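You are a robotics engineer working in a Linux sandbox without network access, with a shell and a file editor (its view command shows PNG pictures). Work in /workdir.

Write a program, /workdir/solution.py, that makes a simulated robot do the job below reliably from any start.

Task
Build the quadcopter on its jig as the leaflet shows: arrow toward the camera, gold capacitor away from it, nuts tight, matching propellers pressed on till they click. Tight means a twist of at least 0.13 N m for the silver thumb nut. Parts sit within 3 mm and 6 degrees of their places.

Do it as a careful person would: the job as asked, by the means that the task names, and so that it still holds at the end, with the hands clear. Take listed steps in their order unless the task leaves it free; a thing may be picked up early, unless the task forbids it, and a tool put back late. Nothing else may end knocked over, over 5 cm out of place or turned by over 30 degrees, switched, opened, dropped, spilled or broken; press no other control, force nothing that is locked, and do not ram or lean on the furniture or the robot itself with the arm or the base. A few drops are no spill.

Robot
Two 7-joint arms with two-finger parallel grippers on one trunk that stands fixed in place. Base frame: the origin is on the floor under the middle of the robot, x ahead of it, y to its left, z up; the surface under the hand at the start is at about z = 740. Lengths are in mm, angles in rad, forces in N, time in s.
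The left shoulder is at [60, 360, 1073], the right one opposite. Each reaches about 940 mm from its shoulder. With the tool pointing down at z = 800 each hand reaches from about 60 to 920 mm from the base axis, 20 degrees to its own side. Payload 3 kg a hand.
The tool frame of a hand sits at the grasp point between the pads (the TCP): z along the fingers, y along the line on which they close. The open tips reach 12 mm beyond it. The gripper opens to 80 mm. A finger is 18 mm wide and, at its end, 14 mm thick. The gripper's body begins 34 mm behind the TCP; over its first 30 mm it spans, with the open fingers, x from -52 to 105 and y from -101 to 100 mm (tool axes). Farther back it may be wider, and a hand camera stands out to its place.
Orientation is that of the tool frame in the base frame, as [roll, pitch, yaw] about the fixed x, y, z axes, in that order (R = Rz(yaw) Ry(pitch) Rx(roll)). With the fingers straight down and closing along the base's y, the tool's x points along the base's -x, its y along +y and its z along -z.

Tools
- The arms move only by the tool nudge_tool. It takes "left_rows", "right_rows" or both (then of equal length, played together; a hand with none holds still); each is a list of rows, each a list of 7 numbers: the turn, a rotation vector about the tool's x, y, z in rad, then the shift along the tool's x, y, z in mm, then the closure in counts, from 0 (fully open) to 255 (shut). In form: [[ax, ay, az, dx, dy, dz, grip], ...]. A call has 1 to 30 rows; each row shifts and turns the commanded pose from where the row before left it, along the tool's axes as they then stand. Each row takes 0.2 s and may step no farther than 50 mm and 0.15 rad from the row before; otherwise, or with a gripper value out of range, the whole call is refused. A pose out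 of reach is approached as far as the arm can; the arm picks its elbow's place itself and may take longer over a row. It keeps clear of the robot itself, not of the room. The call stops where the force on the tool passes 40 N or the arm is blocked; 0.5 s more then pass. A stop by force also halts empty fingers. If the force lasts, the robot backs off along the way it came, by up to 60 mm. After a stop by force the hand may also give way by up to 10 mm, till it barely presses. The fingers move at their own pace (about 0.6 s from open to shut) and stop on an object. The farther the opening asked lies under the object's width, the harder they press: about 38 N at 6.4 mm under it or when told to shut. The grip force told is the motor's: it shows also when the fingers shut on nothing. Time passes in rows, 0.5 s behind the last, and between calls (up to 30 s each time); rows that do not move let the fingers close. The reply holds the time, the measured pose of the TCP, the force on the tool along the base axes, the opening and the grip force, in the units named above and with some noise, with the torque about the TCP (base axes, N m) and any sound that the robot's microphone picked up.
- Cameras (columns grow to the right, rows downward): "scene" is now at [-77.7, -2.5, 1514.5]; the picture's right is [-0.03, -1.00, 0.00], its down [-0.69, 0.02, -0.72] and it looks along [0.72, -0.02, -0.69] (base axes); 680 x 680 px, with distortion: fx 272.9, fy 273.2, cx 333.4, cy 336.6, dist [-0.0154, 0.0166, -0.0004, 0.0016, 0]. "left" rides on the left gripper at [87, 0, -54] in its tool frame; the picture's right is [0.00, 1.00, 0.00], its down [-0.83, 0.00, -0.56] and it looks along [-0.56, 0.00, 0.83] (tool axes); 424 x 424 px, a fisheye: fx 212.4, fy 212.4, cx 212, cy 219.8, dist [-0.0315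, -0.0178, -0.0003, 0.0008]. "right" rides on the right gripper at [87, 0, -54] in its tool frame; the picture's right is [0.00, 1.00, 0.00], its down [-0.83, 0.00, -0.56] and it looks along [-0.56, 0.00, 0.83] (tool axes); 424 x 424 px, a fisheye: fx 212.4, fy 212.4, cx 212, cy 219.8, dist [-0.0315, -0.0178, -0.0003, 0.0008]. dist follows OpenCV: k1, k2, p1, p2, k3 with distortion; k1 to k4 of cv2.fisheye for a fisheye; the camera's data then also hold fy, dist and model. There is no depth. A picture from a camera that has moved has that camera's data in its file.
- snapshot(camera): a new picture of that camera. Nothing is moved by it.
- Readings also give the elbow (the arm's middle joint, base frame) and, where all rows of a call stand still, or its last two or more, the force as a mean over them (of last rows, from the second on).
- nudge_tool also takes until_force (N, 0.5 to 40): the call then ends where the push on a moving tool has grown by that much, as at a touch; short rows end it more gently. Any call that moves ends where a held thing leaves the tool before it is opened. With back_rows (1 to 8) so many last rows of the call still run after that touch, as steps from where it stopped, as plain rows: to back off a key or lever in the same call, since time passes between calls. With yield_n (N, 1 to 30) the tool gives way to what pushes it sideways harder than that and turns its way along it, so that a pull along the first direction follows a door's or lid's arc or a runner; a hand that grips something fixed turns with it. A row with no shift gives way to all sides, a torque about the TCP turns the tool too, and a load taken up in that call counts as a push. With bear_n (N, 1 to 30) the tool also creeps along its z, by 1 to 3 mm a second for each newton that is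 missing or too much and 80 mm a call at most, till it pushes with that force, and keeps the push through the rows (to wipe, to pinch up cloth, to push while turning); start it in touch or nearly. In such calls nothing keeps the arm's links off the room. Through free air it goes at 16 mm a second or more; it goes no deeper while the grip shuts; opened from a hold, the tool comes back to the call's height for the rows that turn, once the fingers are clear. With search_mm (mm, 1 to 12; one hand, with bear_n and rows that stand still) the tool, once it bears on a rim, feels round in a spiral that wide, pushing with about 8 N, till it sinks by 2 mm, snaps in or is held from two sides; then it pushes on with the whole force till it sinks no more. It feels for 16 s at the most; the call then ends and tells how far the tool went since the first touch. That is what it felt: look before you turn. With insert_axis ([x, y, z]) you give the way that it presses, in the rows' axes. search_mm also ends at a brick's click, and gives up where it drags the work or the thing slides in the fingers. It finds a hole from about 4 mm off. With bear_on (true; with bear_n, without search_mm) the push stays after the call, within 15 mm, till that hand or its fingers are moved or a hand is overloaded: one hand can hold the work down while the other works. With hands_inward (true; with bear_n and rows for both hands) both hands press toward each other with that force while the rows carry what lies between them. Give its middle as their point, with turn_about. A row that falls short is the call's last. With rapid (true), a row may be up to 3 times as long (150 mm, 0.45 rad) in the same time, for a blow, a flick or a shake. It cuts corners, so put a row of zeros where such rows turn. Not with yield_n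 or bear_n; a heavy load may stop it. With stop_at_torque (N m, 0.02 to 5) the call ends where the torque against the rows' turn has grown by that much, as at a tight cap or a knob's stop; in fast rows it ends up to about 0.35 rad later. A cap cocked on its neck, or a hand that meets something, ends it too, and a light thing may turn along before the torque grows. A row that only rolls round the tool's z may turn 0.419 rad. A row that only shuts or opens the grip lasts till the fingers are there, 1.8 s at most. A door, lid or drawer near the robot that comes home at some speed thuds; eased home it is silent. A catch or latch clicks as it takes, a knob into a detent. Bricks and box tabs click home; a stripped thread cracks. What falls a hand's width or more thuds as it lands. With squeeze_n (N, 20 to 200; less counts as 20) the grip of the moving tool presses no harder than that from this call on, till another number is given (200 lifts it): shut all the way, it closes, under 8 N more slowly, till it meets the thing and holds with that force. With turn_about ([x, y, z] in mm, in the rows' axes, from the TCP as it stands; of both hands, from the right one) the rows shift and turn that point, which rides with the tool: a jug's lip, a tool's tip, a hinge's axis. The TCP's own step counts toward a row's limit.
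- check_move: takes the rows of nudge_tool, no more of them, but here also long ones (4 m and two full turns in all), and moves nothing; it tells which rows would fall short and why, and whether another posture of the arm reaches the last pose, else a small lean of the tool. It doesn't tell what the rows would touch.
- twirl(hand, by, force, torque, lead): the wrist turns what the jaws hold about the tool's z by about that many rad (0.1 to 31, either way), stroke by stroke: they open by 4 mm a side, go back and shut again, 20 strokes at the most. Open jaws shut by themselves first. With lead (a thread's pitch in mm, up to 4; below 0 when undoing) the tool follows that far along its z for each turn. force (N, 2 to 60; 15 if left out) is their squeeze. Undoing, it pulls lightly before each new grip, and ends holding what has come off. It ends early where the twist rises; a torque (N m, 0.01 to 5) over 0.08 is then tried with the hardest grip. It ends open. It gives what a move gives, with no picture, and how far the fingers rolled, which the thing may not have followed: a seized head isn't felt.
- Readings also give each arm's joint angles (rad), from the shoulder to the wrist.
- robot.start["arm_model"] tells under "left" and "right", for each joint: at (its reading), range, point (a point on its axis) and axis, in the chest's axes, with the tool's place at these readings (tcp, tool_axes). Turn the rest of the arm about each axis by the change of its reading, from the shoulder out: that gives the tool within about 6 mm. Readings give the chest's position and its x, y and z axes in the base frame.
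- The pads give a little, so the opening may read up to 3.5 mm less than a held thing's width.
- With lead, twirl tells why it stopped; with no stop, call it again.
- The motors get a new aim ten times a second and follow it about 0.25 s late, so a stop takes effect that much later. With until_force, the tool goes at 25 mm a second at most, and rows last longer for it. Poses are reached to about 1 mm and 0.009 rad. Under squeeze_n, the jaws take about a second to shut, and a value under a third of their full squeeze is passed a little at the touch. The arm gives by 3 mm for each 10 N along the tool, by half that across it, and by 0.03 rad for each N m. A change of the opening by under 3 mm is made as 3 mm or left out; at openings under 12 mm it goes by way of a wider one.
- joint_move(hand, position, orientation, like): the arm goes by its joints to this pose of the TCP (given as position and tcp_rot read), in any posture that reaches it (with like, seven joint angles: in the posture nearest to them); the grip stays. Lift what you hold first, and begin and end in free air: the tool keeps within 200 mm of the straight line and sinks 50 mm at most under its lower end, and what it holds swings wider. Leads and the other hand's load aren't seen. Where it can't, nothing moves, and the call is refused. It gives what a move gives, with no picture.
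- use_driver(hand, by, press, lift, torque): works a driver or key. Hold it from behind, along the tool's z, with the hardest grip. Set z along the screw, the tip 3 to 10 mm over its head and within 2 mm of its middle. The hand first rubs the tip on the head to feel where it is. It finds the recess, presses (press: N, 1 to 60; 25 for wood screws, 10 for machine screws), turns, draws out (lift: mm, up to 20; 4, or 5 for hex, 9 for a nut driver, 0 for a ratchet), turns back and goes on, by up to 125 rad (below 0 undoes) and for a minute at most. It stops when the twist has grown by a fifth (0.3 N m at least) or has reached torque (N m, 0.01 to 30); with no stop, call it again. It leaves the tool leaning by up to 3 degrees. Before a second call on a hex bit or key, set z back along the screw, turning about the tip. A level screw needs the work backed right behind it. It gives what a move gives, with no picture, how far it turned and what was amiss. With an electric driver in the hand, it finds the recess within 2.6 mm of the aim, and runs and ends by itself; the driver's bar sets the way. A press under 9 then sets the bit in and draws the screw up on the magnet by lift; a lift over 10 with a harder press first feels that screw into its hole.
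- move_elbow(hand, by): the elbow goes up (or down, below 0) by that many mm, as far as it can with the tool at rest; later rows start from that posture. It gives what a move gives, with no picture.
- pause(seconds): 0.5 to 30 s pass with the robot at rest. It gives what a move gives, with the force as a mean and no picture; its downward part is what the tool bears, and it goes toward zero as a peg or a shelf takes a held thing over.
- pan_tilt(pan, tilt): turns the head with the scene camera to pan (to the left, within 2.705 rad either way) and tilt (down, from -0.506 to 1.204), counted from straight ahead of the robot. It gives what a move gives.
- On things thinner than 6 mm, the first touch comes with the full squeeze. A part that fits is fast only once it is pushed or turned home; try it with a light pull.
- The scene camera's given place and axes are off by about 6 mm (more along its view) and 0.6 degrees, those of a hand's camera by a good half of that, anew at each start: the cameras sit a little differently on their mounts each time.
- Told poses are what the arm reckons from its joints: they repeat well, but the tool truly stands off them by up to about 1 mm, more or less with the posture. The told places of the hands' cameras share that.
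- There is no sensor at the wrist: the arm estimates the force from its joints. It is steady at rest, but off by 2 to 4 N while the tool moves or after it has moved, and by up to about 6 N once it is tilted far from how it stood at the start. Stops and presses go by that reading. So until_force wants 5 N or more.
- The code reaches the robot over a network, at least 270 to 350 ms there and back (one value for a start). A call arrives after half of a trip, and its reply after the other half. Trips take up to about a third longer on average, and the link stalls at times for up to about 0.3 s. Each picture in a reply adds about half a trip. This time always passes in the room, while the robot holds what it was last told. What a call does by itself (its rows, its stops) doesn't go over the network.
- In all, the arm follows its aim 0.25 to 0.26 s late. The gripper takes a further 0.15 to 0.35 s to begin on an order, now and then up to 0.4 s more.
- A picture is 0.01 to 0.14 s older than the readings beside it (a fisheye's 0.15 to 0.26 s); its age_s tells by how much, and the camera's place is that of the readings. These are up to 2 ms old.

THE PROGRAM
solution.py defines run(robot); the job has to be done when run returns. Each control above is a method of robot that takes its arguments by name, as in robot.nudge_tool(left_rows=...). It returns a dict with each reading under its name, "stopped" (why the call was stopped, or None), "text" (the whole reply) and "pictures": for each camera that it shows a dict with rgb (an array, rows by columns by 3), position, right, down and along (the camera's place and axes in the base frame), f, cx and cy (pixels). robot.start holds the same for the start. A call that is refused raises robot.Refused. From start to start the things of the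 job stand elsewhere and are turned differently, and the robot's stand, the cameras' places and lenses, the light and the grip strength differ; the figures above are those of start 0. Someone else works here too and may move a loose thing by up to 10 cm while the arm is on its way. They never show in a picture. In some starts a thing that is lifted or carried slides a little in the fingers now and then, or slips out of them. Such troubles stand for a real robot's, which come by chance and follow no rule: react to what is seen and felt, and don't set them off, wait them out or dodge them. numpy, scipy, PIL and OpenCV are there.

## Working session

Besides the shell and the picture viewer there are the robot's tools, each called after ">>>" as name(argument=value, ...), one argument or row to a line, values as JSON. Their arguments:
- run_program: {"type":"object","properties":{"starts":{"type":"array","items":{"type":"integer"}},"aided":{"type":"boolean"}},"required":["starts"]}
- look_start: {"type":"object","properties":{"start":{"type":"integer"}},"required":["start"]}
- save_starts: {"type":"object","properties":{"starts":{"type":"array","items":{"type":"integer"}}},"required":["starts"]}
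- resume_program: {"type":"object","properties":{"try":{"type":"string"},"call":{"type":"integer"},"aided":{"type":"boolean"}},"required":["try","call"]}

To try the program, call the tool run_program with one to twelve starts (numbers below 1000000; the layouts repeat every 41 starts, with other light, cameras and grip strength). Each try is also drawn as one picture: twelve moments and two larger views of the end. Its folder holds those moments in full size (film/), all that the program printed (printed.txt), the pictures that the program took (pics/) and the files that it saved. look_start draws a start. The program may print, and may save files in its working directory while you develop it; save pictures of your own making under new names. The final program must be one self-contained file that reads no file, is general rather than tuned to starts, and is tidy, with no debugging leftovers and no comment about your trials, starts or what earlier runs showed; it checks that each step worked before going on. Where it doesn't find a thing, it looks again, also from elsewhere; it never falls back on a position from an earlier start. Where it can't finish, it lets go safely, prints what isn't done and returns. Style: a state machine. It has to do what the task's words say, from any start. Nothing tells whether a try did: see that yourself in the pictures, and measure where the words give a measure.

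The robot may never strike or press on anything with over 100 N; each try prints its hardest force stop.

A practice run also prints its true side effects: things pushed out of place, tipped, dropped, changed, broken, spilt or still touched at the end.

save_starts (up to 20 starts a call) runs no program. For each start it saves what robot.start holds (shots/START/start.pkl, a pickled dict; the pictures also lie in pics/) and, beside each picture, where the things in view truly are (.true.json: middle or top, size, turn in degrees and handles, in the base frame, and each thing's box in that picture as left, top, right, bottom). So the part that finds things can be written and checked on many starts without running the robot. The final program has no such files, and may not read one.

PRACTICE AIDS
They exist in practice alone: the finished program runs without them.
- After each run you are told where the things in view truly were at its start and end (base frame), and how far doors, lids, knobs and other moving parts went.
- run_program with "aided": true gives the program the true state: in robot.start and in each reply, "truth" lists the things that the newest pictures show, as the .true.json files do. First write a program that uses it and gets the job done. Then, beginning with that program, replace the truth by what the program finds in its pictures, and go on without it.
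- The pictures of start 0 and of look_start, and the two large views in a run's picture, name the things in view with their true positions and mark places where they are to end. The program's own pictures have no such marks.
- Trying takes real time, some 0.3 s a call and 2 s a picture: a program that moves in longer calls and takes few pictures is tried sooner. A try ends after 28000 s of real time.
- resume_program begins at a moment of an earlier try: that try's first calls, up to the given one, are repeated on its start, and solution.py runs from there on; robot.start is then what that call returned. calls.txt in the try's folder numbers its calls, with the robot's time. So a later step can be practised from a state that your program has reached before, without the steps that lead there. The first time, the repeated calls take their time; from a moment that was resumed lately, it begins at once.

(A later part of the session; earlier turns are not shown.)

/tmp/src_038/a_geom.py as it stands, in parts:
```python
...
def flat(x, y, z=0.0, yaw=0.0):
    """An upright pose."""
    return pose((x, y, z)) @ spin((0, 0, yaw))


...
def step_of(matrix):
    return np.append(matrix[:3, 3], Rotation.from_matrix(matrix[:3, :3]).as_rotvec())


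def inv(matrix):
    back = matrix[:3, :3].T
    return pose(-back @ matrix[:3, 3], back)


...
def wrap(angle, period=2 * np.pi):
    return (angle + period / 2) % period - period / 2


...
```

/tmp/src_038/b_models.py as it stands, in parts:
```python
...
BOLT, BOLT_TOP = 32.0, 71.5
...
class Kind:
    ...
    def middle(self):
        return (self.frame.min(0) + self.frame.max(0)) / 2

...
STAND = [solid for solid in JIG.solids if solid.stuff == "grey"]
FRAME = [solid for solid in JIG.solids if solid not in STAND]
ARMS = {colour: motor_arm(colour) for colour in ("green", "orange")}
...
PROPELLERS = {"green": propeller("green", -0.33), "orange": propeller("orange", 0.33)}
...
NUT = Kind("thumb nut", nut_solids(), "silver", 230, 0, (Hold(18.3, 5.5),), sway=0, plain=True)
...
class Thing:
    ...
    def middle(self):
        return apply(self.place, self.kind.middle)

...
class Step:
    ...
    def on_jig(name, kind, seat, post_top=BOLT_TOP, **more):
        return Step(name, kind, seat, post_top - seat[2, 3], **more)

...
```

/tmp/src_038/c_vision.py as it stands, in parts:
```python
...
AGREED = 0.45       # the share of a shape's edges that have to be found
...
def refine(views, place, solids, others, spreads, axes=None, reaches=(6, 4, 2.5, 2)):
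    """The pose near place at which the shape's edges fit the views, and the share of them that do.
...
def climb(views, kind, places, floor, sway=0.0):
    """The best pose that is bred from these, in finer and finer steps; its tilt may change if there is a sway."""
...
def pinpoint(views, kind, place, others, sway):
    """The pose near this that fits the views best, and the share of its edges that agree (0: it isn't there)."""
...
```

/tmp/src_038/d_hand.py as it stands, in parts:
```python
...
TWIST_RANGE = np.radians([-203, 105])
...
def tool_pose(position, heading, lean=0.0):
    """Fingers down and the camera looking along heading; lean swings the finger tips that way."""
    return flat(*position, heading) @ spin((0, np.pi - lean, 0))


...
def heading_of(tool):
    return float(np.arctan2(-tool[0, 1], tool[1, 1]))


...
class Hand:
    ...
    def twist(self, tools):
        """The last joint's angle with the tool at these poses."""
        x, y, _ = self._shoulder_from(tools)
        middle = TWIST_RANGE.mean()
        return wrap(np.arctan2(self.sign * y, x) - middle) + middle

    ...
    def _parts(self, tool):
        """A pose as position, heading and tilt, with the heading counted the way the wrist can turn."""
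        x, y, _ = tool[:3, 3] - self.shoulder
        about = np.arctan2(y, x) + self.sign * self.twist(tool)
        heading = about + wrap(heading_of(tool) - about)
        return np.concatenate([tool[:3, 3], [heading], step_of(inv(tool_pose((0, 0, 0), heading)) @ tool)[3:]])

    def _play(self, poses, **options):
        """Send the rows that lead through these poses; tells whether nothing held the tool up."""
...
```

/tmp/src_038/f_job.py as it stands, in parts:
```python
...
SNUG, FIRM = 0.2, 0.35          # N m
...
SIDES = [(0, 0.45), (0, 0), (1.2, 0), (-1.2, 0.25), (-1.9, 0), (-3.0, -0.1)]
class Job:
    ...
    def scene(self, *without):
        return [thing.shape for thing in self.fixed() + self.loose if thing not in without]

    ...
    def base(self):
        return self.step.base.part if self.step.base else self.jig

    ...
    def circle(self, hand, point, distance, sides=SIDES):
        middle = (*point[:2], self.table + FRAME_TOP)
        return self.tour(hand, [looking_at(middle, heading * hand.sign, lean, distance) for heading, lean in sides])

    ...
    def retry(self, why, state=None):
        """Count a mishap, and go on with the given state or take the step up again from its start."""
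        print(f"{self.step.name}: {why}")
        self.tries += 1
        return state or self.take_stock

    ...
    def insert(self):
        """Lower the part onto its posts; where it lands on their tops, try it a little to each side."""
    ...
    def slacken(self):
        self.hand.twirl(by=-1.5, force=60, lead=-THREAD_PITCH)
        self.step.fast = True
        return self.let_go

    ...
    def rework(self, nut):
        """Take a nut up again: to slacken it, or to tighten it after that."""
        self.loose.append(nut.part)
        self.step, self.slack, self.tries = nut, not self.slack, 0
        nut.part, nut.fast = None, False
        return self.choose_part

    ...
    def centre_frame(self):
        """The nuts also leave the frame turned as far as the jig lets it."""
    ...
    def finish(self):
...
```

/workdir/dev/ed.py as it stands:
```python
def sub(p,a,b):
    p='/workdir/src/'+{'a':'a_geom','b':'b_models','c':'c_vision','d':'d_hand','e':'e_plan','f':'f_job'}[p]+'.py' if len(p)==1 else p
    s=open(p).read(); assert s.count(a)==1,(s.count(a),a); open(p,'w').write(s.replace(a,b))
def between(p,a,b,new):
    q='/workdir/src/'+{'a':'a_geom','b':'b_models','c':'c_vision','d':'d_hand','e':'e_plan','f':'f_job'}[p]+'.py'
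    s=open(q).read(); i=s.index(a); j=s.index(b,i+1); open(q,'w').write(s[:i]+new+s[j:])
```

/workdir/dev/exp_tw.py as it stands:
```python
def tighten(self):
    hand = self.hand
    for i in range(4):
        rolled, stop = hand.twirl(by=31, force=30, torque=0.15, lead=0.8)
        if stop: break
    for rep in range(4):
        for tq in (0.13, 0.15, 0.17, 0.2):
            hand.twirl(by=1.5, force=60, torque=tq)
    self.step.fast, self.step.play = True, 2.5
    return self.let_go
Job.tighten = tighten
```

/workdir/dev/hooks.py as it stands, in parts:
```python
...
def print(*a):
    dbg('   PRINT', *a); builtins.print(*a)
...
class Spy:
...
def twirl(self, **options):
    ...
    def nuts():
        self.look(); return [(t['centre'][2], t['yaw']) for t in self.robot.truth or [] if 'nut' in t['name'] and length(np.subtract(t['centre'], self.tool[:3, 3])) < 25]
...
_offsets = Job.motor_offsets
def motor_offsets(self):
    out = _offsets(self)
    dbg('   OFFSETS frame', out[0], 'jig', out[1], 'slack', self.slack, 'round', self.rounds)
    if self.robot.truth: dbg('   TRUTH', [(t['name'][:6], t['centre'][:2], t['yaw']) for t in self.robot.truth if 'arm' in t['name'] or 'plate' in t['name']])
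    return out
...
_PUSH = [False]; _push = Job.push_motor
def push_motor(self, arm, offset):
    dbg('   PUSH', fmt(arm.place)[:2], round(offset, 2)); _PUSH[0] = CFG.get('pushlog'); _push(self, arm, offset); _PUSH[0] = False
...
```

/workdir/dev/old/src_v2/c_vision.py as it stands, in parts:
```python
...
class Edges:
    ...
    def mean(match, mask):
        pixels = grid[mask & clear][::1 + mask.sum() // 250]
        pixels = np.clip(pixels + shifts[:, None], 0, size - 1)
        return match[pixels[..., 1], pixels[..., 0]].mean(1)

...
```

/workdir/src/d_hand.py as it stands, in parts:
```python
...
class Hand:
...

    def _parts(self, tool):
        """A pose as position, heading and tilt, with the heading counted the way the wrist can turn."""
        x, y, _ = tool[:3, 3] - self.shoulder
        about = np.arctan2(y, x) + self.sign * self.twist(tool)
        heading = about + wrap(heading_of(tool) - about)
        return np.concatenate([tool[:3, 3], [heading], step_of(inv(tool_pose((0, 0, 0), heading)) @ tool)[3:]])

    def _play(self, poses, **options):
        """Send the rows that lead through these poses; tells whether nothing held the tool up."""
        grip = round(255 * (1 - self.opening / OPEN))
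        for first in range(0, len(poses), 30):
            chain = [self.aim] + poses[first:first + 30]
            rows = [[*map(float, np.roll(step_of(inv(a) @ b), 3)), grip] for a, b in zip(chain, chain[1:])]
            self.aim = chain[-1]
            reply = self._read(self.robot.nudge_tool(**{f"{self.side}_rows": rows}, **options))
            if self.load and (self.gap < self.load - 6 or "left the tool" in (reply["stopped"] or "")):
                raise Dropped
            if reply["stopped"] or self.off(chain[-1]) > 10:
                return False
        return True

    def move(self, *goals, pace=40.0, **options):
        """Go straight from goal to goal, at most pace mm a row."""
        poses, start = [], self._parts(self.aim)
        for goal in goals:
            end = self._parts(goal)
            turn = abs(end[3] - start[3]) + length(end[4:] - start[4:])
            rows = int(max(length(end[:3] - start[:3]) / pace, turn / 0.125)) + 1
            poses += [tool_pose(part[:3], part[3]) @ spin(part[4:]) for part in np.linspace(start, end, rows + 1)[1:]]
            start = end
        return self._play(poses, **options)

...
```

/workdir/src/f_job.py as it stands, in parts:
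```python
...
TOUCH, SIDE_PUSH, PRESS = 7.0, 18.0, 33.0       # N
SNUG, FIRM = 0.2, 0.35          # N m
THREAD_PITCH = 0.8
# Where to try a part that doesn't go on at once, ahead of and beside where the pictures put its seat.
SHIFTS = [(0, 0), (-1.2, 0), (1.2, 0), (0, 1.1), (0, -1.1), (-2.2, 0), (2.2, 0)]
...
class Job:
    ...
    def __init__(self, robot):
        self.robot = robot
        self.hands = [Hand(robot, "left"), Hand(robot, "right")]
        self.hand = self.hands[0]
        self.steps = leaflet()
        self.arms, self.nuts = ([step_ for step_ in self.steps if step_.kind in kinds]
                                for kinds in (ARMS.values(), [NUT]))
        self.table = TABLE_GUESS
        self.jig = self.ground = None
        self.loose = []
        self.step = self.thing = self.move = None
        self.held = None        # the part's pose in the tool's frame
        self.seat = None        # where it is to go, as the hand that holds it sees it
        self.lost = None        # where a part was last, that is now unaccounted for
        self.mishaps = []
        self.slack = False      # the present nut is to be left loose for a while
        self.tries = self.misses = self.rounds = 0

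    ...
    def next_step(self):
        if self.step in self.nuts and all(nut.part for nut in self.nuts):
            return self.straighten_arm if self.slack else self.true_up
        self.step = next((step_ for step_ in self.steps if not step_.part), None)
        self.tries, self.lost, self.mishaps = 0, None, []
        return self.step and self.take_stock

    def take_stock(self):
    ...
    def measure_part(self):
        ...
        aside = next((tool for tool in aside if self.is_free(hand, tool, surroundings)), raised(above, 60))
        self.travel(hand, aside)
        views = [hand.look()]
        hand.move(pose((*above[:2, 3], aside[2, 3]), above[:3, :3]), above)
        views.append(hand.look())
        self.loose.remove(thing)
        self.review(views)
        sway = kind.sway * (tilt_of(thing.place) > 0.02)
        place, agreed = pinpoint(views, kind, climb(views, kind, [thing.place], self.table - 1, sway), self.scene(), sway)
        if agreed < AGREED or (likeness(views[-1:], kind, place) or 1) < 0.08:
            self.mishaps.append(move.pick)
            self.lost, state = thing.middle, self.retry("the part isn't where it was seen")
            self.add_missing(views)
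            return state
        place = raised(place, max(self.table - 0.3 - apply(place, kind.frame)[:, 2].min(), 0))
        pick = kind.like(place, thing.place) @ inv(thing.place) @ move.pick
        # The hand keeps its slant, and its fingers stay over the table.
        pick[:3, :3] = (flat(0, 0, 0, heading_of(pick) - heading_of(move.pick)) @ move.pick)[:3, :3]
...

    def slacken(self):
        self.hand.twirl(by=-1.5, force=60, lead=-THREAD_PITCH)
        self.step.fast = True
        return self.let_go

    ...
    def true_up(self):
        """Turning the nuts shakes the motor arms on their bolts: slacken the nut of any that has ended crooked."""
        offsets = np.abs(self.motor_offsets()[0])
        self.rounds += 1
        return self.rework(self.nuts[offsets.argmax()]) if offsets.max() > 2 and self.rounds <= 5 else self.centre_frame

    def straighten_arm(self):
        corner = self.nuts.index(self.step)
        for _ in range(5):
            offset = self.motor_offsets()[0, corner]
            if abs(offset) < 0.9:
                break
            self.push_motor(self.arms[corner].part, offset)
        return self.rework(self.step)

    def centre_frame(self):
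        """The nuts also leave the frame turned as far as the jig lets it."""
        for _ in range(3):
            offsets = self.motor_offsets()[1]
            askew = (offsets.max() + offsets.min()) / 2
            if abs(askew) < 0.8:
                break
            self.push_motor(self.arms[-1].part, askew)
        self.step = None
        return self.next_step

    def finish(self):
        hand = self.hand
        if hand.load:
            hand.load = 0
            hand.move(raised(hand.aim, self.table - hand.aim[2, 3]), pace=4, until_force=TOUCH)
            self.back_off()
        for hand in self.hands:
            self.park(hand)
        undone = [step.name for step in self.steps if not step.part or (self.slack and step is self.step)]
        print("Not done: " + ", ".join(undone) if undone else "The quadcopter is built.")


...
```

```bash
cd /workdir; cat src/e_plan.py; sed -n 1,303p src/b_models.py
```

```text
# ---------------------------------------------------------------- choosing a grip

FINGER_ROOMS = {13.0: 0, 6.0: 2.5}      # how much wider than a part the fingers open, and at what cost
LEANS = (0, 4, -4, 8, -8, 12, -12, 16, -16, 21, -21, 26, -26, 31, -31, 36, -36, 40, -40, -45, -50, -55)
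ROLL = 0.6                              # how far the line on which the fingers close may slope
RELEASES = np.array([tool_pose((0, 0, 0), 0, lean) @ spin((roll, 0, 0))
                     for lean in np.radians(range(-55, 56, 5)) for roll in np.radians(range(-30, 31, 10))])


@dataclass(eq=False)
class Grip:
    """A way to hold a kind of part."""
    tool: np.ndarray            # the tool's pose in the part's frame
    width: float
    opening: float
    cost: float
    rest: np.ndarray = None     # of a pinch: the most upright pose over the table in which it can let go of the part


@dataclass(eq=False)
class Move:
    """A hand takes a part at one pose of its tool and lets go of it at another."""
    hand: Hand
    grip: Grip
    pick: np.ndarray
    put: np.ndarray
    cost: float
    aside: bool = False         # the part goes to a rest on the table, to be taken anew


@lru_cache(maxsize=None)
def grips(kind):
    found = []
    for hold in kind.holds:
        for heading, lean, room in itertools.product(hold.headings, LEANS, FINGER_ROOMS):
            angle = np.radians(lean)
            tips = (hold.along, 0, hold.depth + 9 * abs(np.sin(angle)) + 4 * np.cos(angle))
            cost = (hold.cost + FINGER_ROOMS[room] + abs(lean) / 6 + (lean / 20) ** 2
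                    + abs(wrap(heading - hold.headings[0], 180)) / 15)
            tool = backed(tool_pose(tips, np.radians(heading), angle), 8)
            found.append(Grip(tool, hold.width, hold.width + room, cost))
    return sorted(found, key=lambda grip: grip.cost)


def tip_height(tools, opening):
    """How low the open fingers reach at these poses."""
    lean, roll, down, height = tools[..., 2, :].T
    return height + 12 * down - 9 * np.abs(lean) - (opening / 2 + 15.5) * np.abs(roll)


def pinches(kind, place, table):
    """Grips on a part that lies anyhow: across any two faces, wherever the rest of it is out of the way."""
    rng, (points, normals, _), down = np.random.default_rng(0), kind.skin, -place[2, :3]
    itself = Surroundings(np.vstack([kind.frame, points]), -np.inf, [])
    for point, normal in zip(points, normals):
        normal = unit(normal - down * np.clip(normal @ down, -0.12, 0.12))
        width = 200 - min(solid.entry(point - 200 * normal, normal[None])[0] for solid in kind.solids)
        if not 2 < width < OPEN - max(FINGER_ROOMS) or abs(normal @ down) > ROLL:
            continue
        middle, wide = point - normal * width / 2, round(width + max(FINGER_ROOMS))
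        for across in normal * rng.choice((1, -1), (100, 1)):
            level = unit(np.cross(across, down))
            lean, aside, depth = rng.uniform((min(LEANS), -6.5, 3.5), (max(LEANS), 6.5, 12))
            tool = (pose(middle, np.column_stack([level, across, np.cross(level, across)]))
                    @ spin((0, -np.radians(lean), 0)) @ pose((aside, 0, depth - 12)))
            tool = pose(down * min(tip_height(place @ tool, wide) - table - 0.4, 0)) @ tool
            area = contact(kind, tool, width)
            if area > 8 and itself.clearance(tool, round(width + 2.5), wide, margin=0) > 0:
                cost, rest = best_release(kind, tool, wide)
                cost += 200 / area + 12 / width + length(middle - kind.middle) / 6
                for room, more in FINGER_ROOMS.items():
                    yield Grip(tool, width, round(width + room), cost + more, rest)


def contact(kind, tool, width):
    """Over how many square mm the pads bear on the part, leaving out their rims."""
    spots = apply(tool, np.mgrid[-7:8, -1:2:2, -3:10].reshape(3, -1).T * (1, width / 2 - 0.3, 1))
    inside = np.min([solid.gap(spots) for solid in kind.solids], axis=0) < 0
    return inside.reshape(15, 2, 13).all(1).sum()


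def best_release(kind, tool, opening):
    """The cost and the pose of a part so held that is as upright and as low over the table as the hand allows."""
    ups, hull = RELEASES[:, 2, :3].T, np.vstack([solid.corners for solid in hand_hull(SHUT, opening)])
    lowest, upright = (apply(inv(tool), kind.frame) @ ups).min(0), tool[2, :3] @ ups
    heights = np.maximum(-lowest, 3.5 - (hull @ ups).min(0))
    tilts = np.arccos(np.clip(np.abs(upright) if kind.reversible else upright, -1, 1))
    costs = (20 * tilts + 20 * (tilts > 0.3) + heights + lowest + 3 * ups[2]
             + 0.3 * (heights + apply(inv(tool), kind.middle) @ ups))
    best = costs.argmin()
    return costs[best], raised(RELEASES[best], heights[best]) @ inv(tool)


@dataclass(eq=False)
class Surroundings:
    """What a hand has to keep clear of."""
    points: np.ndarray
    table: float
    mishaps: list               # poses of the tool that didn't work out

    def near(self, point, lowest):
        close = (length(self.points[:, :2] - point[:2]) < 270) & (self.points[:, 2] > lowest - 12)
        return Surroundings(self.points[close], self.table, self.mishaps)

    def clearance(self, tool, narrow, wide, margin=2):
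        """How much room the hand has at this pose. All but the finger tips needs a margin on top."""
        local, least = apply(inv(tool), self.points), 30.0
        for solid in hand_hull(narrow, wide):
            near = local[((local - solid.middle) ** 2).sum(1) < (solid.radius + least) ** 2]
            room = solid.gap(near).min(initial=99)
            if solid.stuff != "pad":
                room = min(room, apply(tool, solid.corners)[:, 2].min() - self.table) - margin
            least = min(least, room)
        return least

    def misgiving(self, tool):
        return sum(10 * np.exp(-length(step_of(inv(tool) @ other) / ([8] * 3 + [0.4] * 3)) ** 2)
                   for other in self.mishaps)


class Station:
    """A place of a part, and how the hands can hold it there."""

    def __init__(self, kind, place, surroundings, cost=0.0):
        self.cost, self.stances = cost, {}
        self.surroundings = surroundings.near(place[:3, 3], apply(place, kind.frame)[:, 2].min())
        self.places = place @ np.array(kind.turns())

    def stance(self, hand, grip):
        """The cost and the tool's pose of the best way for this hand to have this grip here (None: there is none)."""
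        if (hand, grip) not in self.stances:
            self.stances[hand, grip] = self._best_stance(hand, grip)
        return self.stances[hand, grip]

    def cheapest(self, choices):
        """The least that any of these hands and grips costs here."""
        least = np.inf
        for hand, grip in choices:
            stance = grip.cost < least and self.stance(hand, grip)
            least = min(least, grip.cost + stance[0]) if stance else least
        return least

    def _best_stance(self, hand, grip):
        tools = self.places @ grip.tool
        spare, twist = np.minimum(hand.spare_reach(tools), hand.spare_reach(backed(tools, 45))), hand.twist(tools)
        roll, down, tips = tools[:, 2, 1], tools[:, 2, 2], tip_height(tools, grip.opening)
        cramped = np.maximum(np.maximum(twist - TWIST_RANGE[1] + 0.4, TWIST_RANGE[0] + 0.3 - twist), 0)
        costs = 30 / np.maximum(spare, 1) + 0.35 * np.abs(twist) + 3 * cramped + 8 * np.abs(roll)
        possible = (spare > 2.5) & (down < -0.5) & (np.abs(roll) < ROLL) & (tips > self.surroundings.table + 0.3)
        best = None
        for number in sorted(np.flatnonzero(possible), key=costs.__getitem__):
            if best and costs[number] >= best[0]:
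                break
            room = self.surroundings.clearance(tools[number], grip.width, grip.opening)
            if room > 0.8:
                cost = costs[number] + max(0, 4 / room - 0.5) + self.surroundings.misgiving(tools[number])
                best = (cost, tools[number]) if not best or cost < best[0] else best
        return best


def link(start, end, choices, limit):
    """The cheapest move from one station to another that costs less than the limit."""
    best = None
    for hand, grip in choices:
        if grip.cost >= limit:
            break
        pick = start.stance(hand, grip)
        put = pick and grip.cost + pick[0] < limit and end.stance(hand, grip)
        if put and grip.cost + pick[0] + put[0] < limit:
            best = Move(hand, grip, pick[1], put[1], grip.cost + pick[0] + put[0])
            limit = best.cost
    return best


def plan(choices, source, seat, rests):
    """The next move of an upright part: to its seat, or to one of the rests (cheapest first)."""
    best = link(source, seat, choices, 60)
    taking, fitting = source.cheapest(choices), seat.cheapest(choices)
    for rest in rests:
        limit = (best.cost if best else 90) - rest.cost
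        if limit < taking + fitting + 3:
            break
        first = link(source, rest, choices, limit - fitting)
        second = first and link(seat, rest, choices, limit - first.cost)
        if second:
            best = Move(first.hand, first.grip, first.pick, first.put, first.cost + second.cost + rest.cost, True)
    return best


def salvage(hands, thing, source, rests):
    """The move that gets a fallen or wedged part out by some pinch, and leaves it as upright as can be."""
    choices = sorted(pinches(thing.kind, thing.place, source.surroundings.table), key=lambda grip: grip.cost)
    picks = ((hand, grip, source.stance(hand, grip)) for grip in choices for hand in hands)
    picks = itertools.islice((pick for pick in picks if pick[2]), 40)
    for hand, grip, (cost, pick) in sorted(picks, key=lambda pick: pick[1].cost + pick[2][0]):
        put = best_put(rests(grip.rest), hand, grip)
        if put:
            return Move(hand, grip, pick, put[1], grip.cost + cost + put[0], True)
    return None


def best_put(rests, hand, grip):
    """The cost and the tool's pose of the best way to set a part so held down on one of the rests (None: no way)."""
    best = None
    for rest in itertools.islice(rests, 400):
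        if best and rest.cost + 2 > best[0]:
            break
        put = rest.stance(hand, grip)
        if put and (not best or rest.cost + put[0] < best[0]):
            best = rest.cost + put[0], put[1]
    return best


# ---------------------------------------------------------------- what the things look like

# Brightness and two hues (see tint), then the spread of the brightness and of the hues.
LOOKS = {
    "vague": (0, 0, 0, 1e3, 1e3),
    "table": (-0.74, -0.051, -0.067, 0.3, 0.018),
    "wood": (-0.7, 0.065, 0.12, 0.35, 0.028),
    "paper": (-0.15, 0.004, 0.02, 0.25, 0.02),
    "grey": (-0.42, -0.004, -0.005, 0.27, 0.014),
    "black": (-1.42, 0.005, 0.005, 0.3, 0.033),
    "pad": (-1.12, -0.004, -0.005, 0.22, 0.02),
    "finger": (-0.04, -0.005, -0.005, 0.22, 0.018),
    "steel": (-0.3, 0, 0, 0.4, 0.02),
    "silver": (-0.23, 0.005, 0.012, 0.3, 0.022),
    "white": (-0.05, 0.004, 0.02, 0.27, 0.02),
    "gold": (-0.42, 0.088, 0.263, 0.3, 0.04),
    "amber": (-0.55, 0.158, 0.194, 0.3, 0.04),
    "green": (-0.62, -0.2, 0.17, 0.33, 0.05),
    "orange": (-0.5, 0.255, 0.228, 0.33, 0.05),
    "red": (-1.3, 0.37, 0.205, 0.38, 0.105),
    "blue": (-1.0, -0.06, -0.165, 0.3, 0.05),
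    "board": (-0.91, -0.175, 0.04, 0.3, 0.05),
    "hole": (-1.8, 0.07, 0.08, 0.45, 0.1),
}

CORNERS = [(1, 1), (1, -1), (-1, -1), (-1, 1)]
BOLT, BOLT_TOP = 32.0, 71.5
PIN, PIN_TOP = 15.25, 50.0
FRAME_TOP = 22.0
MOTOR_OUT = 124.8
TRAY_TOP = 8.0


def jig_solids():
    """The jig with the frame on it. The origin is on the table; the frame's camera looks along -x."""
    solids = [box(-49.9, 49.9, -49.9, 49.9, 0, 18, "grey"),
              rounded_square(41.9, 8.4, 18, FRAME_TOP, "black"),
              box(40, 73.3, -11.6, 11.6, 18, FRAME_TOP, "black"),
              box(51.9, 73.8, -8, 8, 20.1, 29.4, "gold"),
              box(-77.4, -40, -14.4, 14.4, 18, FRAME_TOP, "black"),
              box(-74, -53, -10, 10, 20, 40, "black"),
              box(-86, -74, -7, 7, 22, 37, "vague")]
    for side in (1, -1):
        solids += [box(-24, 24, 42.2 * side, 49 * side, 18, 24.3, "grey"),
                   box(-74.8, -52.1, 9.8 * side, 13.5 * side, FRAME_TOP, 41.5, "amber")]
    for sx, sy in CORNERS:
        outward = flat(0, 0, 0, np.arctan2(sy, sx))
        solids += [box(42.2 * sx, 49 * sx, 15.9 * sy, 26.1 * sy, 18, 24.3, "grey"),
                   box(50, 113.6, -11, 11, 0, 4.8, "grey").moved(outward),
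                   box(112.6, 134.7, -10.9, 10.9, 0, 21.2, "grey").moved(outward),
                   rod(sx * BOLT, sy * BOLT, 2.56, FRAME_TOP, 60.4, "vague", sides=12),
                   rod(sx * BOLT, sy * BOLT, 2.69, 60.4, 71.2, "steel", sides=12),
                   rod(sx * PIN, sy * PIN, 1.36, FRAME_TOP, 36, "vague", sides=12),
                   rod(sx * PIN, sy * PIN, 1.36, 36, 49.8, "steel", sides=12)]
    return solids


def arm_solids(colour):
    """A motor arm. The origin is under the motor's shaft; the bar points along -x."""
    return [box(-111.8, -10, -7.5, 7.5, 0, 5.95, "black"),
            box(-43, -26.8, -7.67, 7.67, -0.1, 6.8, colour),
            rod(0, 0, 13.4, 0, 18.8, "black"),
            rod(0, 0, 14.06, 18.8, 21.9, colour),
            rod(0, 0, 14.06, 21.9, 23.8, colour, top_radius=12.1),
            rod(0, 0, 10.5, 23.8, 23.85, "vague", sides=12),
            rod(0, 0, 1.94, 23.8, 32, "steel", sides=12),
            rod(BOLT * 2 ** 0.5 - MOTOR_OUT, 0, 2.43, 5.95, 5.97, "hole", sides=16),
            rod(PIN * 2 ** 0.5 - MOTOR_OUT, 0, 1.46, 5.95, 5.97, "hole", sides=16)]


def propeller_solids(colour, blade_pitch):
    edge = [(7, 3.85), (14, 6.42), (23, 8.22), (34, 8.86), (45, 7.45), (55, 5.3), (62.7, 1.73)]
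    blade = prism(edge + [(x, -y) for x, y in edge[::-1]], -0.4, 0.4, colour, smooth=True)
    hub = [(0, 8.58), (14.06, 8.58), (17, 6.71), (19, 4.05), (19.94, 2)]
    return ([rod(0, 0, r0, z0, z1, colour, top_radius=r1) for (z0, r0), (z1, r1) in zip(hub, hub[1:])]
            + [blade.moved(flat(0, 0, 6.2, yaw) @ spin((blade_pitch, 0, 0))) for yaw in (0, np.pi)])


def grommets(height):
    return [solid for sx, sy in CORNERS for solid in (
        rod(sx * PIN, sy * PIN, 3.45, 0, height, "gold", sides=16),
        rod(sx * PIN, sy * PIN, 1.62, height, height + 0.02, "hole", sides=12))]


def speed_controller_solids():
    """The gold capacitor lies toward +x."""
    capacitor = rod(0, 0, 3.86, -8.84, 8.84, "gold", sides=16)
    return [rounded_square(20.9, 3.4, 4.1, 5.9, "blue"),
            box(-9.94, 9.94, -20.95, 20.95, 5.9, 8.87, "white"),
            capacitor.moved(pose((25.2, 0, 5.3)) @ spin((np.pi / 2, 0, 0)))] + grommets(9.75)


def flight_controller_solids():
    """The arrow points toward -x."""
    return [rounded_square(19.4, 3.5, 3.7, 5.6, "board"),
            box(-7.07, 7.07, 12.9, 19.55, 5.6, 8.9, "white"),
            box(-7.07, 7.07, -19.55, -12.9, 5.6, 8.9, "white"),
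            box(-5.7, 5.3, -3.17, 3.17, 5.6, 5.8, "white"),
            prism([(-5.7, -8.43), (-5.7, 8.43), (-17.2, 0)], 5.6, 5.8, "white"),
            box(8.05, 15.9, -3.93, 3.93, 5.6, 6.4, "black")] + grommets(9.5)


def plate_solids():
    return ([rounded_square(40.6, 7.7, 0, 3.5, "black"), rod(0, 0, 12.06, 3.5, 13.85, "white"),
             rod(0, 0, 12.06, 13.85, 15.1, "white", top_radius=11.06)]
            + [rod(sx * BOLT, sy * BOLT, 2.6, 3.5, 3.52, "vague", sides=16) for sx, sy in CORNERS])


def bore(radius, height):
    return [rod(0, 0, radius, z, z + 0.02, "hole", sides=16) for z in (-0.02, height)]


def sleeve_solids():
    return [rod(0, 0, 5.77, 0, 30.1, "red")] + bore(2.53, 30.1)


def nut_solids():
    return [rod(0, 0, 5.5, 0, 5, "silver"), rod(0, 0, 9.14, 5, 15.1, "silver")] + bore(2.59, 15.1)


@dataclass(frozen=True)
class Hold:
    """A place on a part where the fingers can take it."""
    width: float                # between the fingers
    depth: float                # how high over the part's foot the finger tips end
    along: float = 0            # where along the part's x
    headings: tuple = (0,)      # how the hand may be turned against the part, in degrees
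    cost: float = 0


@dataclass(eq=False)
class Kind:
    name: str
    solids: list
    mark: str                   # the stuff by which it is spotted
    mark_area: float
    period: float               # the turn after which it looks the same (0: it is round)
    holds: tuple = ()
    sway: float = 0.35          # how far it may lean from standing or lying, once it has fallen
    reversible: bool = False
    plain: bool = False         # it has so few features that other things pass for it easily

    @cached_property
    def frame(self):
        """Points along all its edges."""
        return np.vstack([solid.wires() for solid in self.solids])

    @cached_property
    def middle(self):
        return (self.frame.min(0) + self.frame.max(0)) / 2

    @cached_property
    def size(self):
        return length(self.frame - self.middle).max()

    @cached_property
    def skin(self):
        """Points on its surface, with their normals and stuffs. Small patches get more than their share."""
        even = np.arange(60000)[:, None] * 1.2207440846 ** -np.arange(1.0, 4) % 1
        points = self.frame.min(0) - 1 + even * (np.ptp(self.frame, axis=0) + 2)
        gaps = np.array([solid.gap(points) for solid in self.solids]).T
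        found = {}
        for point, gap in zip(points[np.abs(gaps.min(1) - 0.3) < 0.3], gaps[np.abs(gaps.min(1) - 0.3) < 0.3]):
            solid = self.solids[gap.argmin()]
            normal = solid.normals_at(point)
            if solid.stuff not in ("vague", "hole"):
                found.setdefault(solid.stuff, []).append((point - gap.min() * normal, normal))
        scale = 200 / sum(len(patch) ** 0.6 for patch in found.values())
        chosen = [(*sample, stuff) for stuff, patch in found.items()
                  for sample in patch[:round(scale * len(patch) ** 0.6)]]
        return [np.array(column) for column in zip(*chosen)]

    def turns(self):
        """The turns that leave it as it is."""
        return [flat(0, 0, 0, yaw) for yaw in np.arange(0, 2 * np.pi - 0.01, self.period or np.pi / 12)]

    def like(self, place, wanted):
        """The pose that is the same as place for such a part, and nearest to the wanted one."""
        yaw = yaw_of(inv(place) @ wanted)
        return place @ flat(0, 0, 0, yaw - wrap(yaw, self.period) if self.period else yaw)

    def way_up(self, place):
        if self.reversible and place[2, 2] < 0:
            return about(place, self.middle, spin(np.pi * place[:3, 0]))
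        return place


def motor_arm(colour):
    bar = [Hold(15, depth, along, (0, 180), 0.7 * (depth > 0) + abs(along + 48) / 10)
           for depth in (-3, 1.4) for along in (-48, -54, -42)]
    return Kind(f"{colour} motor arm", arm_solids(colour), colour, 450, 2 * np.pi,
                (*bar, Hold(27.5, 7.5, 0, (90, 270), 12)))


def propeller(colour, blade_pitch):
    return Kind(f"{colour} propeller", propeller_solids(colour, blade_pitch), colour, 1300, np.pi,
                (Hold(17.2, 3, 0, (0, 12, -12, 22, -22)), Hold(17.2, 6, 0, (0, 22, -22, 30, -30), 5),
                 Hold(17.2, 9.5, 0, (90, 50, 130), 14)))


JIG = Kind("jig", jig_solids(), "gold", 400, 2 * np.pi)
STAND = [solid for solid in JIG.solids if solid.stuff == "grey"]
FRAME = [solid for solid in JIG.solids if solid not in STAND]
ARMS = {colour: motor_arm(colour) for colour in ("green", "orange")}
MOTOR = Kind("motor", [rod(0, 0, 14.06, 0, 23.8, "black")], "black", 620, 0, (Hold(28.1, 12),))
PROPELLERS = {"green": propeller("green", -0.33), "orange": propeller("orange", 0.33)}
SPEED_CONTROLLER = Kind("speed controller", speed_controller_solids(), "white", 700, 2 * np.pi,
                        (Hold(41.8, 1.5, 0, (0, 180)),))
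FLIGHT_CONTROLLER = Kind("flight controller", flight_controller_solids(), "board", 700, 2 * np.pi,
                         (*(Hold(39, 1.5, along, (0, 180), abs(along) / 8) for along in (0, -5, 5)),
                          Hold(38.8, 1.5, 0, (90, 270), 3)))
SLEEVE = Kind("red sleeve", sleeve_solids(), "red", 280, 0, (Hold(11.5, 14),), reversible=True)
PLATE = Kind("top plate", plate_solids(), "white", 520, np.pi / 2, (Hold(24.1, 4.8, 0, (0, 20, -20, 45)),))
NUT = Kind("thumb nut", nut_solids(), "silver", 230, 0, (Hold(18.3, 5.5),), sway=0, plain=True)
KINDS = [*ARMS.values(), *PROPELLERS.values(), PLATE, SPEED_CONTROLLER, FLIGHT_CONTROLLER, SLEEVE, NUT]


@dataclass(eq=False)
class Thing:
    kind: Kind
    place: np.ndarray

    @property
    def shape(self):
        return self.place, self.kind.solids

    @property
    def middle(self):
        return apply(self.place, self.kind.middle)

    @property
    def frame(self):
        return apply(self.place, self.kind.frame)


@dataclass(eq=False)
class Step:
    """A part to fit."""
    name: str
    kind: Kind
    seat: np.ndarray            # where its foot ends
    post: float                 # how far the posts that take it stand out there
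    play: float = 2.5           # how high over its seat it may stop when it is put on
    base: "Step" = None         # the step whose part carries this one, where the jig doesn't
    fast: bool = True           # false as long as it has yet to be tightened or clicked
    part: Thing = None          # the part, once it sits there


def leaflet():
    """The steps of the leaflet, in its order."""
    arms, sleeves, nuts, propellers = [], [], [], []
    arm_top = FRAME_TOP + 6

    def on_jig(name, kind, seat, post_top=BOLT_TOP, **more):
        return Step(name, kind, seat, post_top - seat[2, 3], **more)

    for (sx, sy), corner in zip(CORNERS, ("far left", "far right", "near right", "near left")):
        colour = "green" if sx == sy else "orange"
        outward = flat(0, 0, FRAME_TOP, np.arctan2(sy, sx))
        arms.append(on_jig(f"{corner} motor arm", ARMS[colour], outward @ flat(MOTOR_OUT, 0)))
        sleeves.append(on_jig(f"{corner} sleeve", SLEEVE, flat(sx * BOLT, sy * BOLT, arm_top)))
        nuts.append(on_jig(f"{corner} nut", NUT, flat(sx * BOLT, sy * BOLT, arm_top + 33.5), play=6.5, fast=False))
        propellers.append(Step(f"{corner} propeller", PROPELLERS[colour], flat(0, 0, 24), 9, 4, arms[-1], False))
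    boards = [on_jig(kind.name, kind, flat(0, 0, foot), PIN_TOP)
              for kind, foot in ((SPEED_CONTROLLER, arm_top), (FLIGHT_CONTROLLER, arm_top + 9.8))]
    plate = on_jig(PLATE.name, PLATE, flat(0, 0, arm_top + 30))
    # The far left propeller goes on last, as it would be in the way of a hand that reaches behind the jig.
    return arms + boards + sleeves + [plate] + nuts + propellers[1:] + propellers[:1]


@lru_cache(maxsize=64)
def hand_solids(gap):
    """The hand as its own camera sees it, in the tool's frame."""
    solids = [box(-14.1, 14.1, -100, 100, -90, -33.55, "finger")]
    for side in (1, -1):
        def ring(half, inner, outer, z):
            return [(x, side * (gap / 2 + y), z) for x, y in
                    ((0.2 - half, inner), (0.2 + half, inner), (0.2 + half, outer), (0.2 - half, outer))]

        solids += [Solid(ring(8.75, 0, 3, -4.7), ring(8.75, 0, 3, 10.65), "vague"),
                   Solid(ring(8.7, 3, 9.4, -4.65), ring(8.7, 3, 9.4, 10.6), "pad"),
                   Solid(ring(8.7, 9.4, 14.4, -5), ring(8.7, 9.4, 14.4, 10.7), "finger"),
                   Solid(ring(9.1, 8, 15.5, -5), ring(10.25, 18, 26.1, -22.75), "finger"),
                   Solid(ring(10.4, 11.6, 25.2, -34), ring(10.4, 11.6, 25.2, -22.75), "finger")]
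    return solids


@lru_cache(maxsize=64)
def hand_hull(narrow, wide):
    """The room that the hand takes, in the tool's frame, with the fingers anywhere between two gaps."""
    lens = prism([(68, -60), (90, -44), (106, -64), (86, -84)], -16, 16, "black")
    solids = [box(-21, 21, -101, 101, -110, -33.5, "finger"), box(-53, 0, -28, 28, -100, -45, "black"),
              lens.moved(spin((np.pi / 2, 0, 0))), box(0, 90, -8, 8, -100, -62, "black"),
              rod(0, 0, 50, -260, -95, "finger", sides=12)]
    for side in (1, -1):
        inner, outer = side * narrow / 2, side * (wide / 2 + 15.5)
        link = prism([(inner, -5), (outer, -5), (outer + 11 * side, -22), (outer + 11 * side, -34), (inner, -34)],
                     -10.5, 10.5, "finger")
        solids += [box(-9, 9, inner, outer, -6, 12, "pad"),
                   link.moved(pose(rotation=[[0, 0, 1], [1, 0, 0], [0, 1, 0]]))]
    return solids
```

```bash
cd /workdir; cat > /tmp/e1.py <<'P'
import sys; sys.path.insert(0,'dev')
from ed import *
sub('f','''SNUG, FIRM = 0.2, 0.35          # N m
THREAD_PITCH = 0.8
''','''RUNNING, SNUG, FIRM = 0.15, 0.2, 0.35           # N m
THREAD_PITCH = 0.8
''')
sub('f','''        self.arms, self.nuts = ([step_ for step_ in self.steps if step_.kind in kinds]
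                                for kinds in (ARMS.values(), [NUT]))
''','''        self.arms, self.nuts, self.propellers = ([step_ for step_ in self.steps if step_.kind in kinds]
                                                 for kinds in (ARMS.values(), [NUT], PROPELLERS.values()))
''')
sub('f','''        return self.step and self.take_stock
''','''        return self.take_stock if self.step else self.centre_frame
''')
between('f','    def tighten(self):','    def slacken(self):','''    def tighten(self):
        """Run the nut down its thread with a light grip; it is tight once it resists a short stroke with a hard one."""
        hand, step_, resisted, strokes = self.hand, self.step, False, 0
        while strokes < 8:
            hard = resisted or step_.thread < 1
            if hard:
                rolled, resisted = hand.twirl(by=1.5, force=60, torque=SNUG)
            else:
                rolled, resisted = hand.twirl(by=min(step_.thread, 31), force=30, torque=RUNNING, lead=THREAD_PITCH)
            if hard and resisted and rolled < 1:
                hand.twirl(by=1.2, force=60, torque=FIRM)
                step_.fast, step_.play, step_.thread = True, 2.5, 0
                return self.let_go
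            if rolled < 0.1 and not resisted:
                break
            step_.thread -= rolled
            strokes += hard
        return self.retry("the nut doesn't get tight", self.let_go)

''')
between('f','    def motor_offsets(self):','    def push_motor(self','''    def look_over(self):
        """Bring the places of the motor arms and the propellers up to date; tells how the frame lies in its jig."""
        views = self.circle(self.hand, self.jig.place[:3, 3], 200, SIDES[:3])
        for part in [step_.part for step_ in self.arms + self.propellers if step_.part]:
            place, agreed = refine(views, part.place, part.kind.solids, self.scene(part),
                                   [0.6, 3, 0.4, 0.001, 0.001, 0.03])
            part.place = place if agreed > AGREED else part.place
        return refine(views, self.jig.place, FRAME, self.scene(self.jig) + [(self.jig.place, STAND)],
                      [0.5, 0.5, 0.5, 0.001, 0.001, 0.02])[0]

    def motor_offsets(self):
        """How far the motors stand aside of their places on the frame."""
        frame = self.look_over()
        return np.array([(inv(frame @ arm.seat) @ arm.part.place)[1, 3] for arm in self.arms])

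''')
between('f','        offsets = np.abs(self.motor_offsets()[0])','    def straighten_arm','''        offsets = np.abs(self.motor_offsets())
        self.rounds += 1
        if offsets.max() > 2 and self.rounds <= 5:
            return self.rework(self.nuts[offsets.argmax()])
        self.step = None
        return self.next_step

''')
sub('f','self.motor_offsets()[0, corner]','self.motor_offsets()[corner]')
between('f','    def centre_frame(self):','    def finish(self):','''    def centre_frame(self):
        """Nuts and propellers leave the frame turned as far as the jig lets it: push it back to the middle."""
        for _ in range(4):
            self.look_over()
            offsets = [(inv(self.jig.place @ step_.base.seat) @ step_.part.place)[1, 3] for step_ in self.propellers]
            askew = (max(offsets) + min(offsets)) / 2
            if abs(askew) < 0.6 or np.abs(offsets).max() < 2:
                return None
            self.push_motor(self.arms[-1].part, askew)
        print("The frame may still be turned in its jig.")
        return None

''')
sub('f','''        place, agreed = pinpoint(views, kind, climb(views, kind, [thing.place], self.table - 1, sway), self.scene(), sway)
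''','''        rough = climb(views, kind, [thing.place], self.table - 1, sway)
        place, agreed = pinpoint(views, kind, rough, self.scene(), sway)
''')
sub('b','''    part: Thing = None          # the part, once it sits there
''','''    thread: float = 0           # by how much a nut has yet to be turned down
    part: Thing = None          # the part, once it sits there
''')
sub('b','''        nuts.append(on_jig(f"{corner} nut", NUT, flat(sx * BOLT, sy * BOLT, arm_top + 33.5), play=6.5, fast=False))
''','''        nuts.append(on_jig(f"{corner} nut", NUT, flat(sx * BOLT, sy * BOLT, arm_top + 33.5),
                           play=6.5, fast=False, thread=THREAD))
''')
sub('b','''BOLT, BOLT_TOP = 32.0, 71.5
''','''BOLT, BOLT_TOP = 32.0, 71.5
THREAD, THREAD_PITCH = 12 * np.pi, 0.8
''')
sub('f','''THREAD_PITCH = 0.8
''','')
between('d','    def _parts(self, tool):','    def _play(','''    def _parts(self, tool, twist=TWIST_RANGE.mean()):
        """A pose as position, heading and tilt, with the heading counted the way the wrist turns from that twist."""
        x, y, _ = tool[:3, 3] - self.shoulder
        about = np.arctan2(y, x) + self.sign * (twist + wrap(self.twist(tool) - twist))
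        heading = about + wrap(heading_of(tool) - about)
        return np.concatenate([tool[:3, 3], [heading], step_of(inv(tool_pose((0, 0, 0), heading)) @ tool)[3:]])

''')
sub('d','''        poses, start = [], self._parts(self.aim)
        for goal in goals:
            end = self._parts(goal)
''','''        poses, start = [], self._parts(self.aim, self.joints[6])
        for goal in goals:
            end = self._parts(goal)
            if abs(wrap(end[3] - start[3])) < 0.05:
                end[3] = start[3] + wrap(end[3] - start[3])
''')
P
python3 /tmp/e1.py; grep -n "^def wrap" -A4 src/a_geom.py; grep -n "^def refine" -A62 src/c_vision.py; awk 'length>120{print FILENAME": "FNR}' src/*.py
```

```text
54:def wrap(angle, period=2 * np.pi):
55-    return (angle + period / 2) % period - period / 2
56-
57-
58-def raised(matrix, height):
217:def refine(views, place, solids, others, spreads, axes=None, reaches=(6, 4, 2.5, 2)):
218-    """The pose near place at which the shape's edges fit the views, and the share of them that do.
219-    The spreads tell how far it may shift along the axes (or else its own) and turn about them."""
220-    axes = place if axes is None else axes
221-
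222-    def moved(change):
223-        return axes @ step(change) @ inv(axes) @ place
224-
225-    values, spreads = np.zeros(6), np.array(spreads, float)
226-    for reach in reaches:
227-        edges = [Edges(view, moved(values), solids, [view.hand] + others, reach) for view in views]
228-        values, agreed = solve(lambda now: np.concatenate([edge.errors(moved(now)) for edge in edges]),
229-                               edges, values, spreads, reach)
230-    return step(step_of(moved(values))), agreed
231-
232-
233-def evidence(views, kind, places):
234-    """For each pose: by how much a part there would account better for the views, over how much of them,
235-    and over how much if nothing hid it."""
236-    points, normals, stuffs = kind.skin
237-    turns = places[:, :3, :3].transpose(0, 2, 1)
238-    points, normals = points @ turns + places[:, None, :3, 3], normals @ turns
239-    names, layers = np.unique(stuffs, return_inverse=True)
240-    plain = (stuffs != "silver") | (normals[..., 2] > UPWARD)
241-    sums = np.zeros((3, len(places)))
242-    for view in views:
243-        sight = points - view.camera[:3, 3]
244-        far = np.sqrt(np.einsum("...i,...i", sight, sight))
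245-        facing = np.maximum(-np.einsum("...i,...i", normals, sight) / far, 0)
246-        area = plain * facing / np.maximum(far.mean(1, keepdims=True), 80) ** 2
247-        rows, columns = view.cells(points)
248-        seen = area * (view.depth[rows, columns] > far - 3)
249-        gain = np.array([view.match(name) for name in names])[layers, rows, columns] - view.known[rows, columns]
250-        sums += [(seen * gain).sum(1), seen.sum(1), area.sum(1)]
251-    return sums
252-
253-
254-def likeness(views, kind, place):
255-    """How well the views show the part at this place, from -1 to 1 (None: it is mostly out of sight)."""
256-    sums = np.array([evidence([view], kind, place[None])[:, 0] for view in views]).reshape(-1, 3)
257-    gain, seen, _ = sums[sums[:, 1] > 0.5 * sums[:, 2]].sum(0)
258-    return gain / seen if seen else None
259-
260-
261-def climb(views, kind, places, floor, sway=0.0):
262-    """The best pose that is bred from these, in finer and finer steps; its tilt may change if there is a sway."""
263-    rng, places = np.random.default_rng(0), np.array(places)
264-    freedom = np.array([sway > 0, sway > 0, 1]) * min(2.5 / kind.size, 0.03)
265-    for spread in np.geomspace(8, 0.6, 9):
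266-        heights = places[:, 2, :3] @ kind.skin[0].T
267-        places[:, 2, 3] = np.maximum(np.minimum(places[:, 2, 3], floor + 105 - heights.max(1)), floor - heights.min(1))
268-        best = places[np.argsort(-evidence(views, kind, places)[0])[:12]]
269-        places = np.repeat(best, 160 // len(best), 0)
270-        steps = rng.normal(size=(len(places), 6)) * spread * rng.uniform(0.2, 1.2, (len(places), 1))
271-        middles = places[:, :3, :3] @ kind.middle + places[:, :3, 3] + steps[:, :3]
272-        places[:, :3, :3] = Rotation.from_rotvec(steps[:, 3:] * freedom).as_matrix() @ places[:, :3, :3]
273-        places[:, :3, 3] = middles - places[:, :3, :3] @ kind.middle
274-        places = np.concatenate([best, places])
275-    return best[0]
276-
277-
278-def stands_alone(views, kind, place):
279-    """Whether what lies round the part is accounted for, so that it isn't just a piece of something larger."""
```

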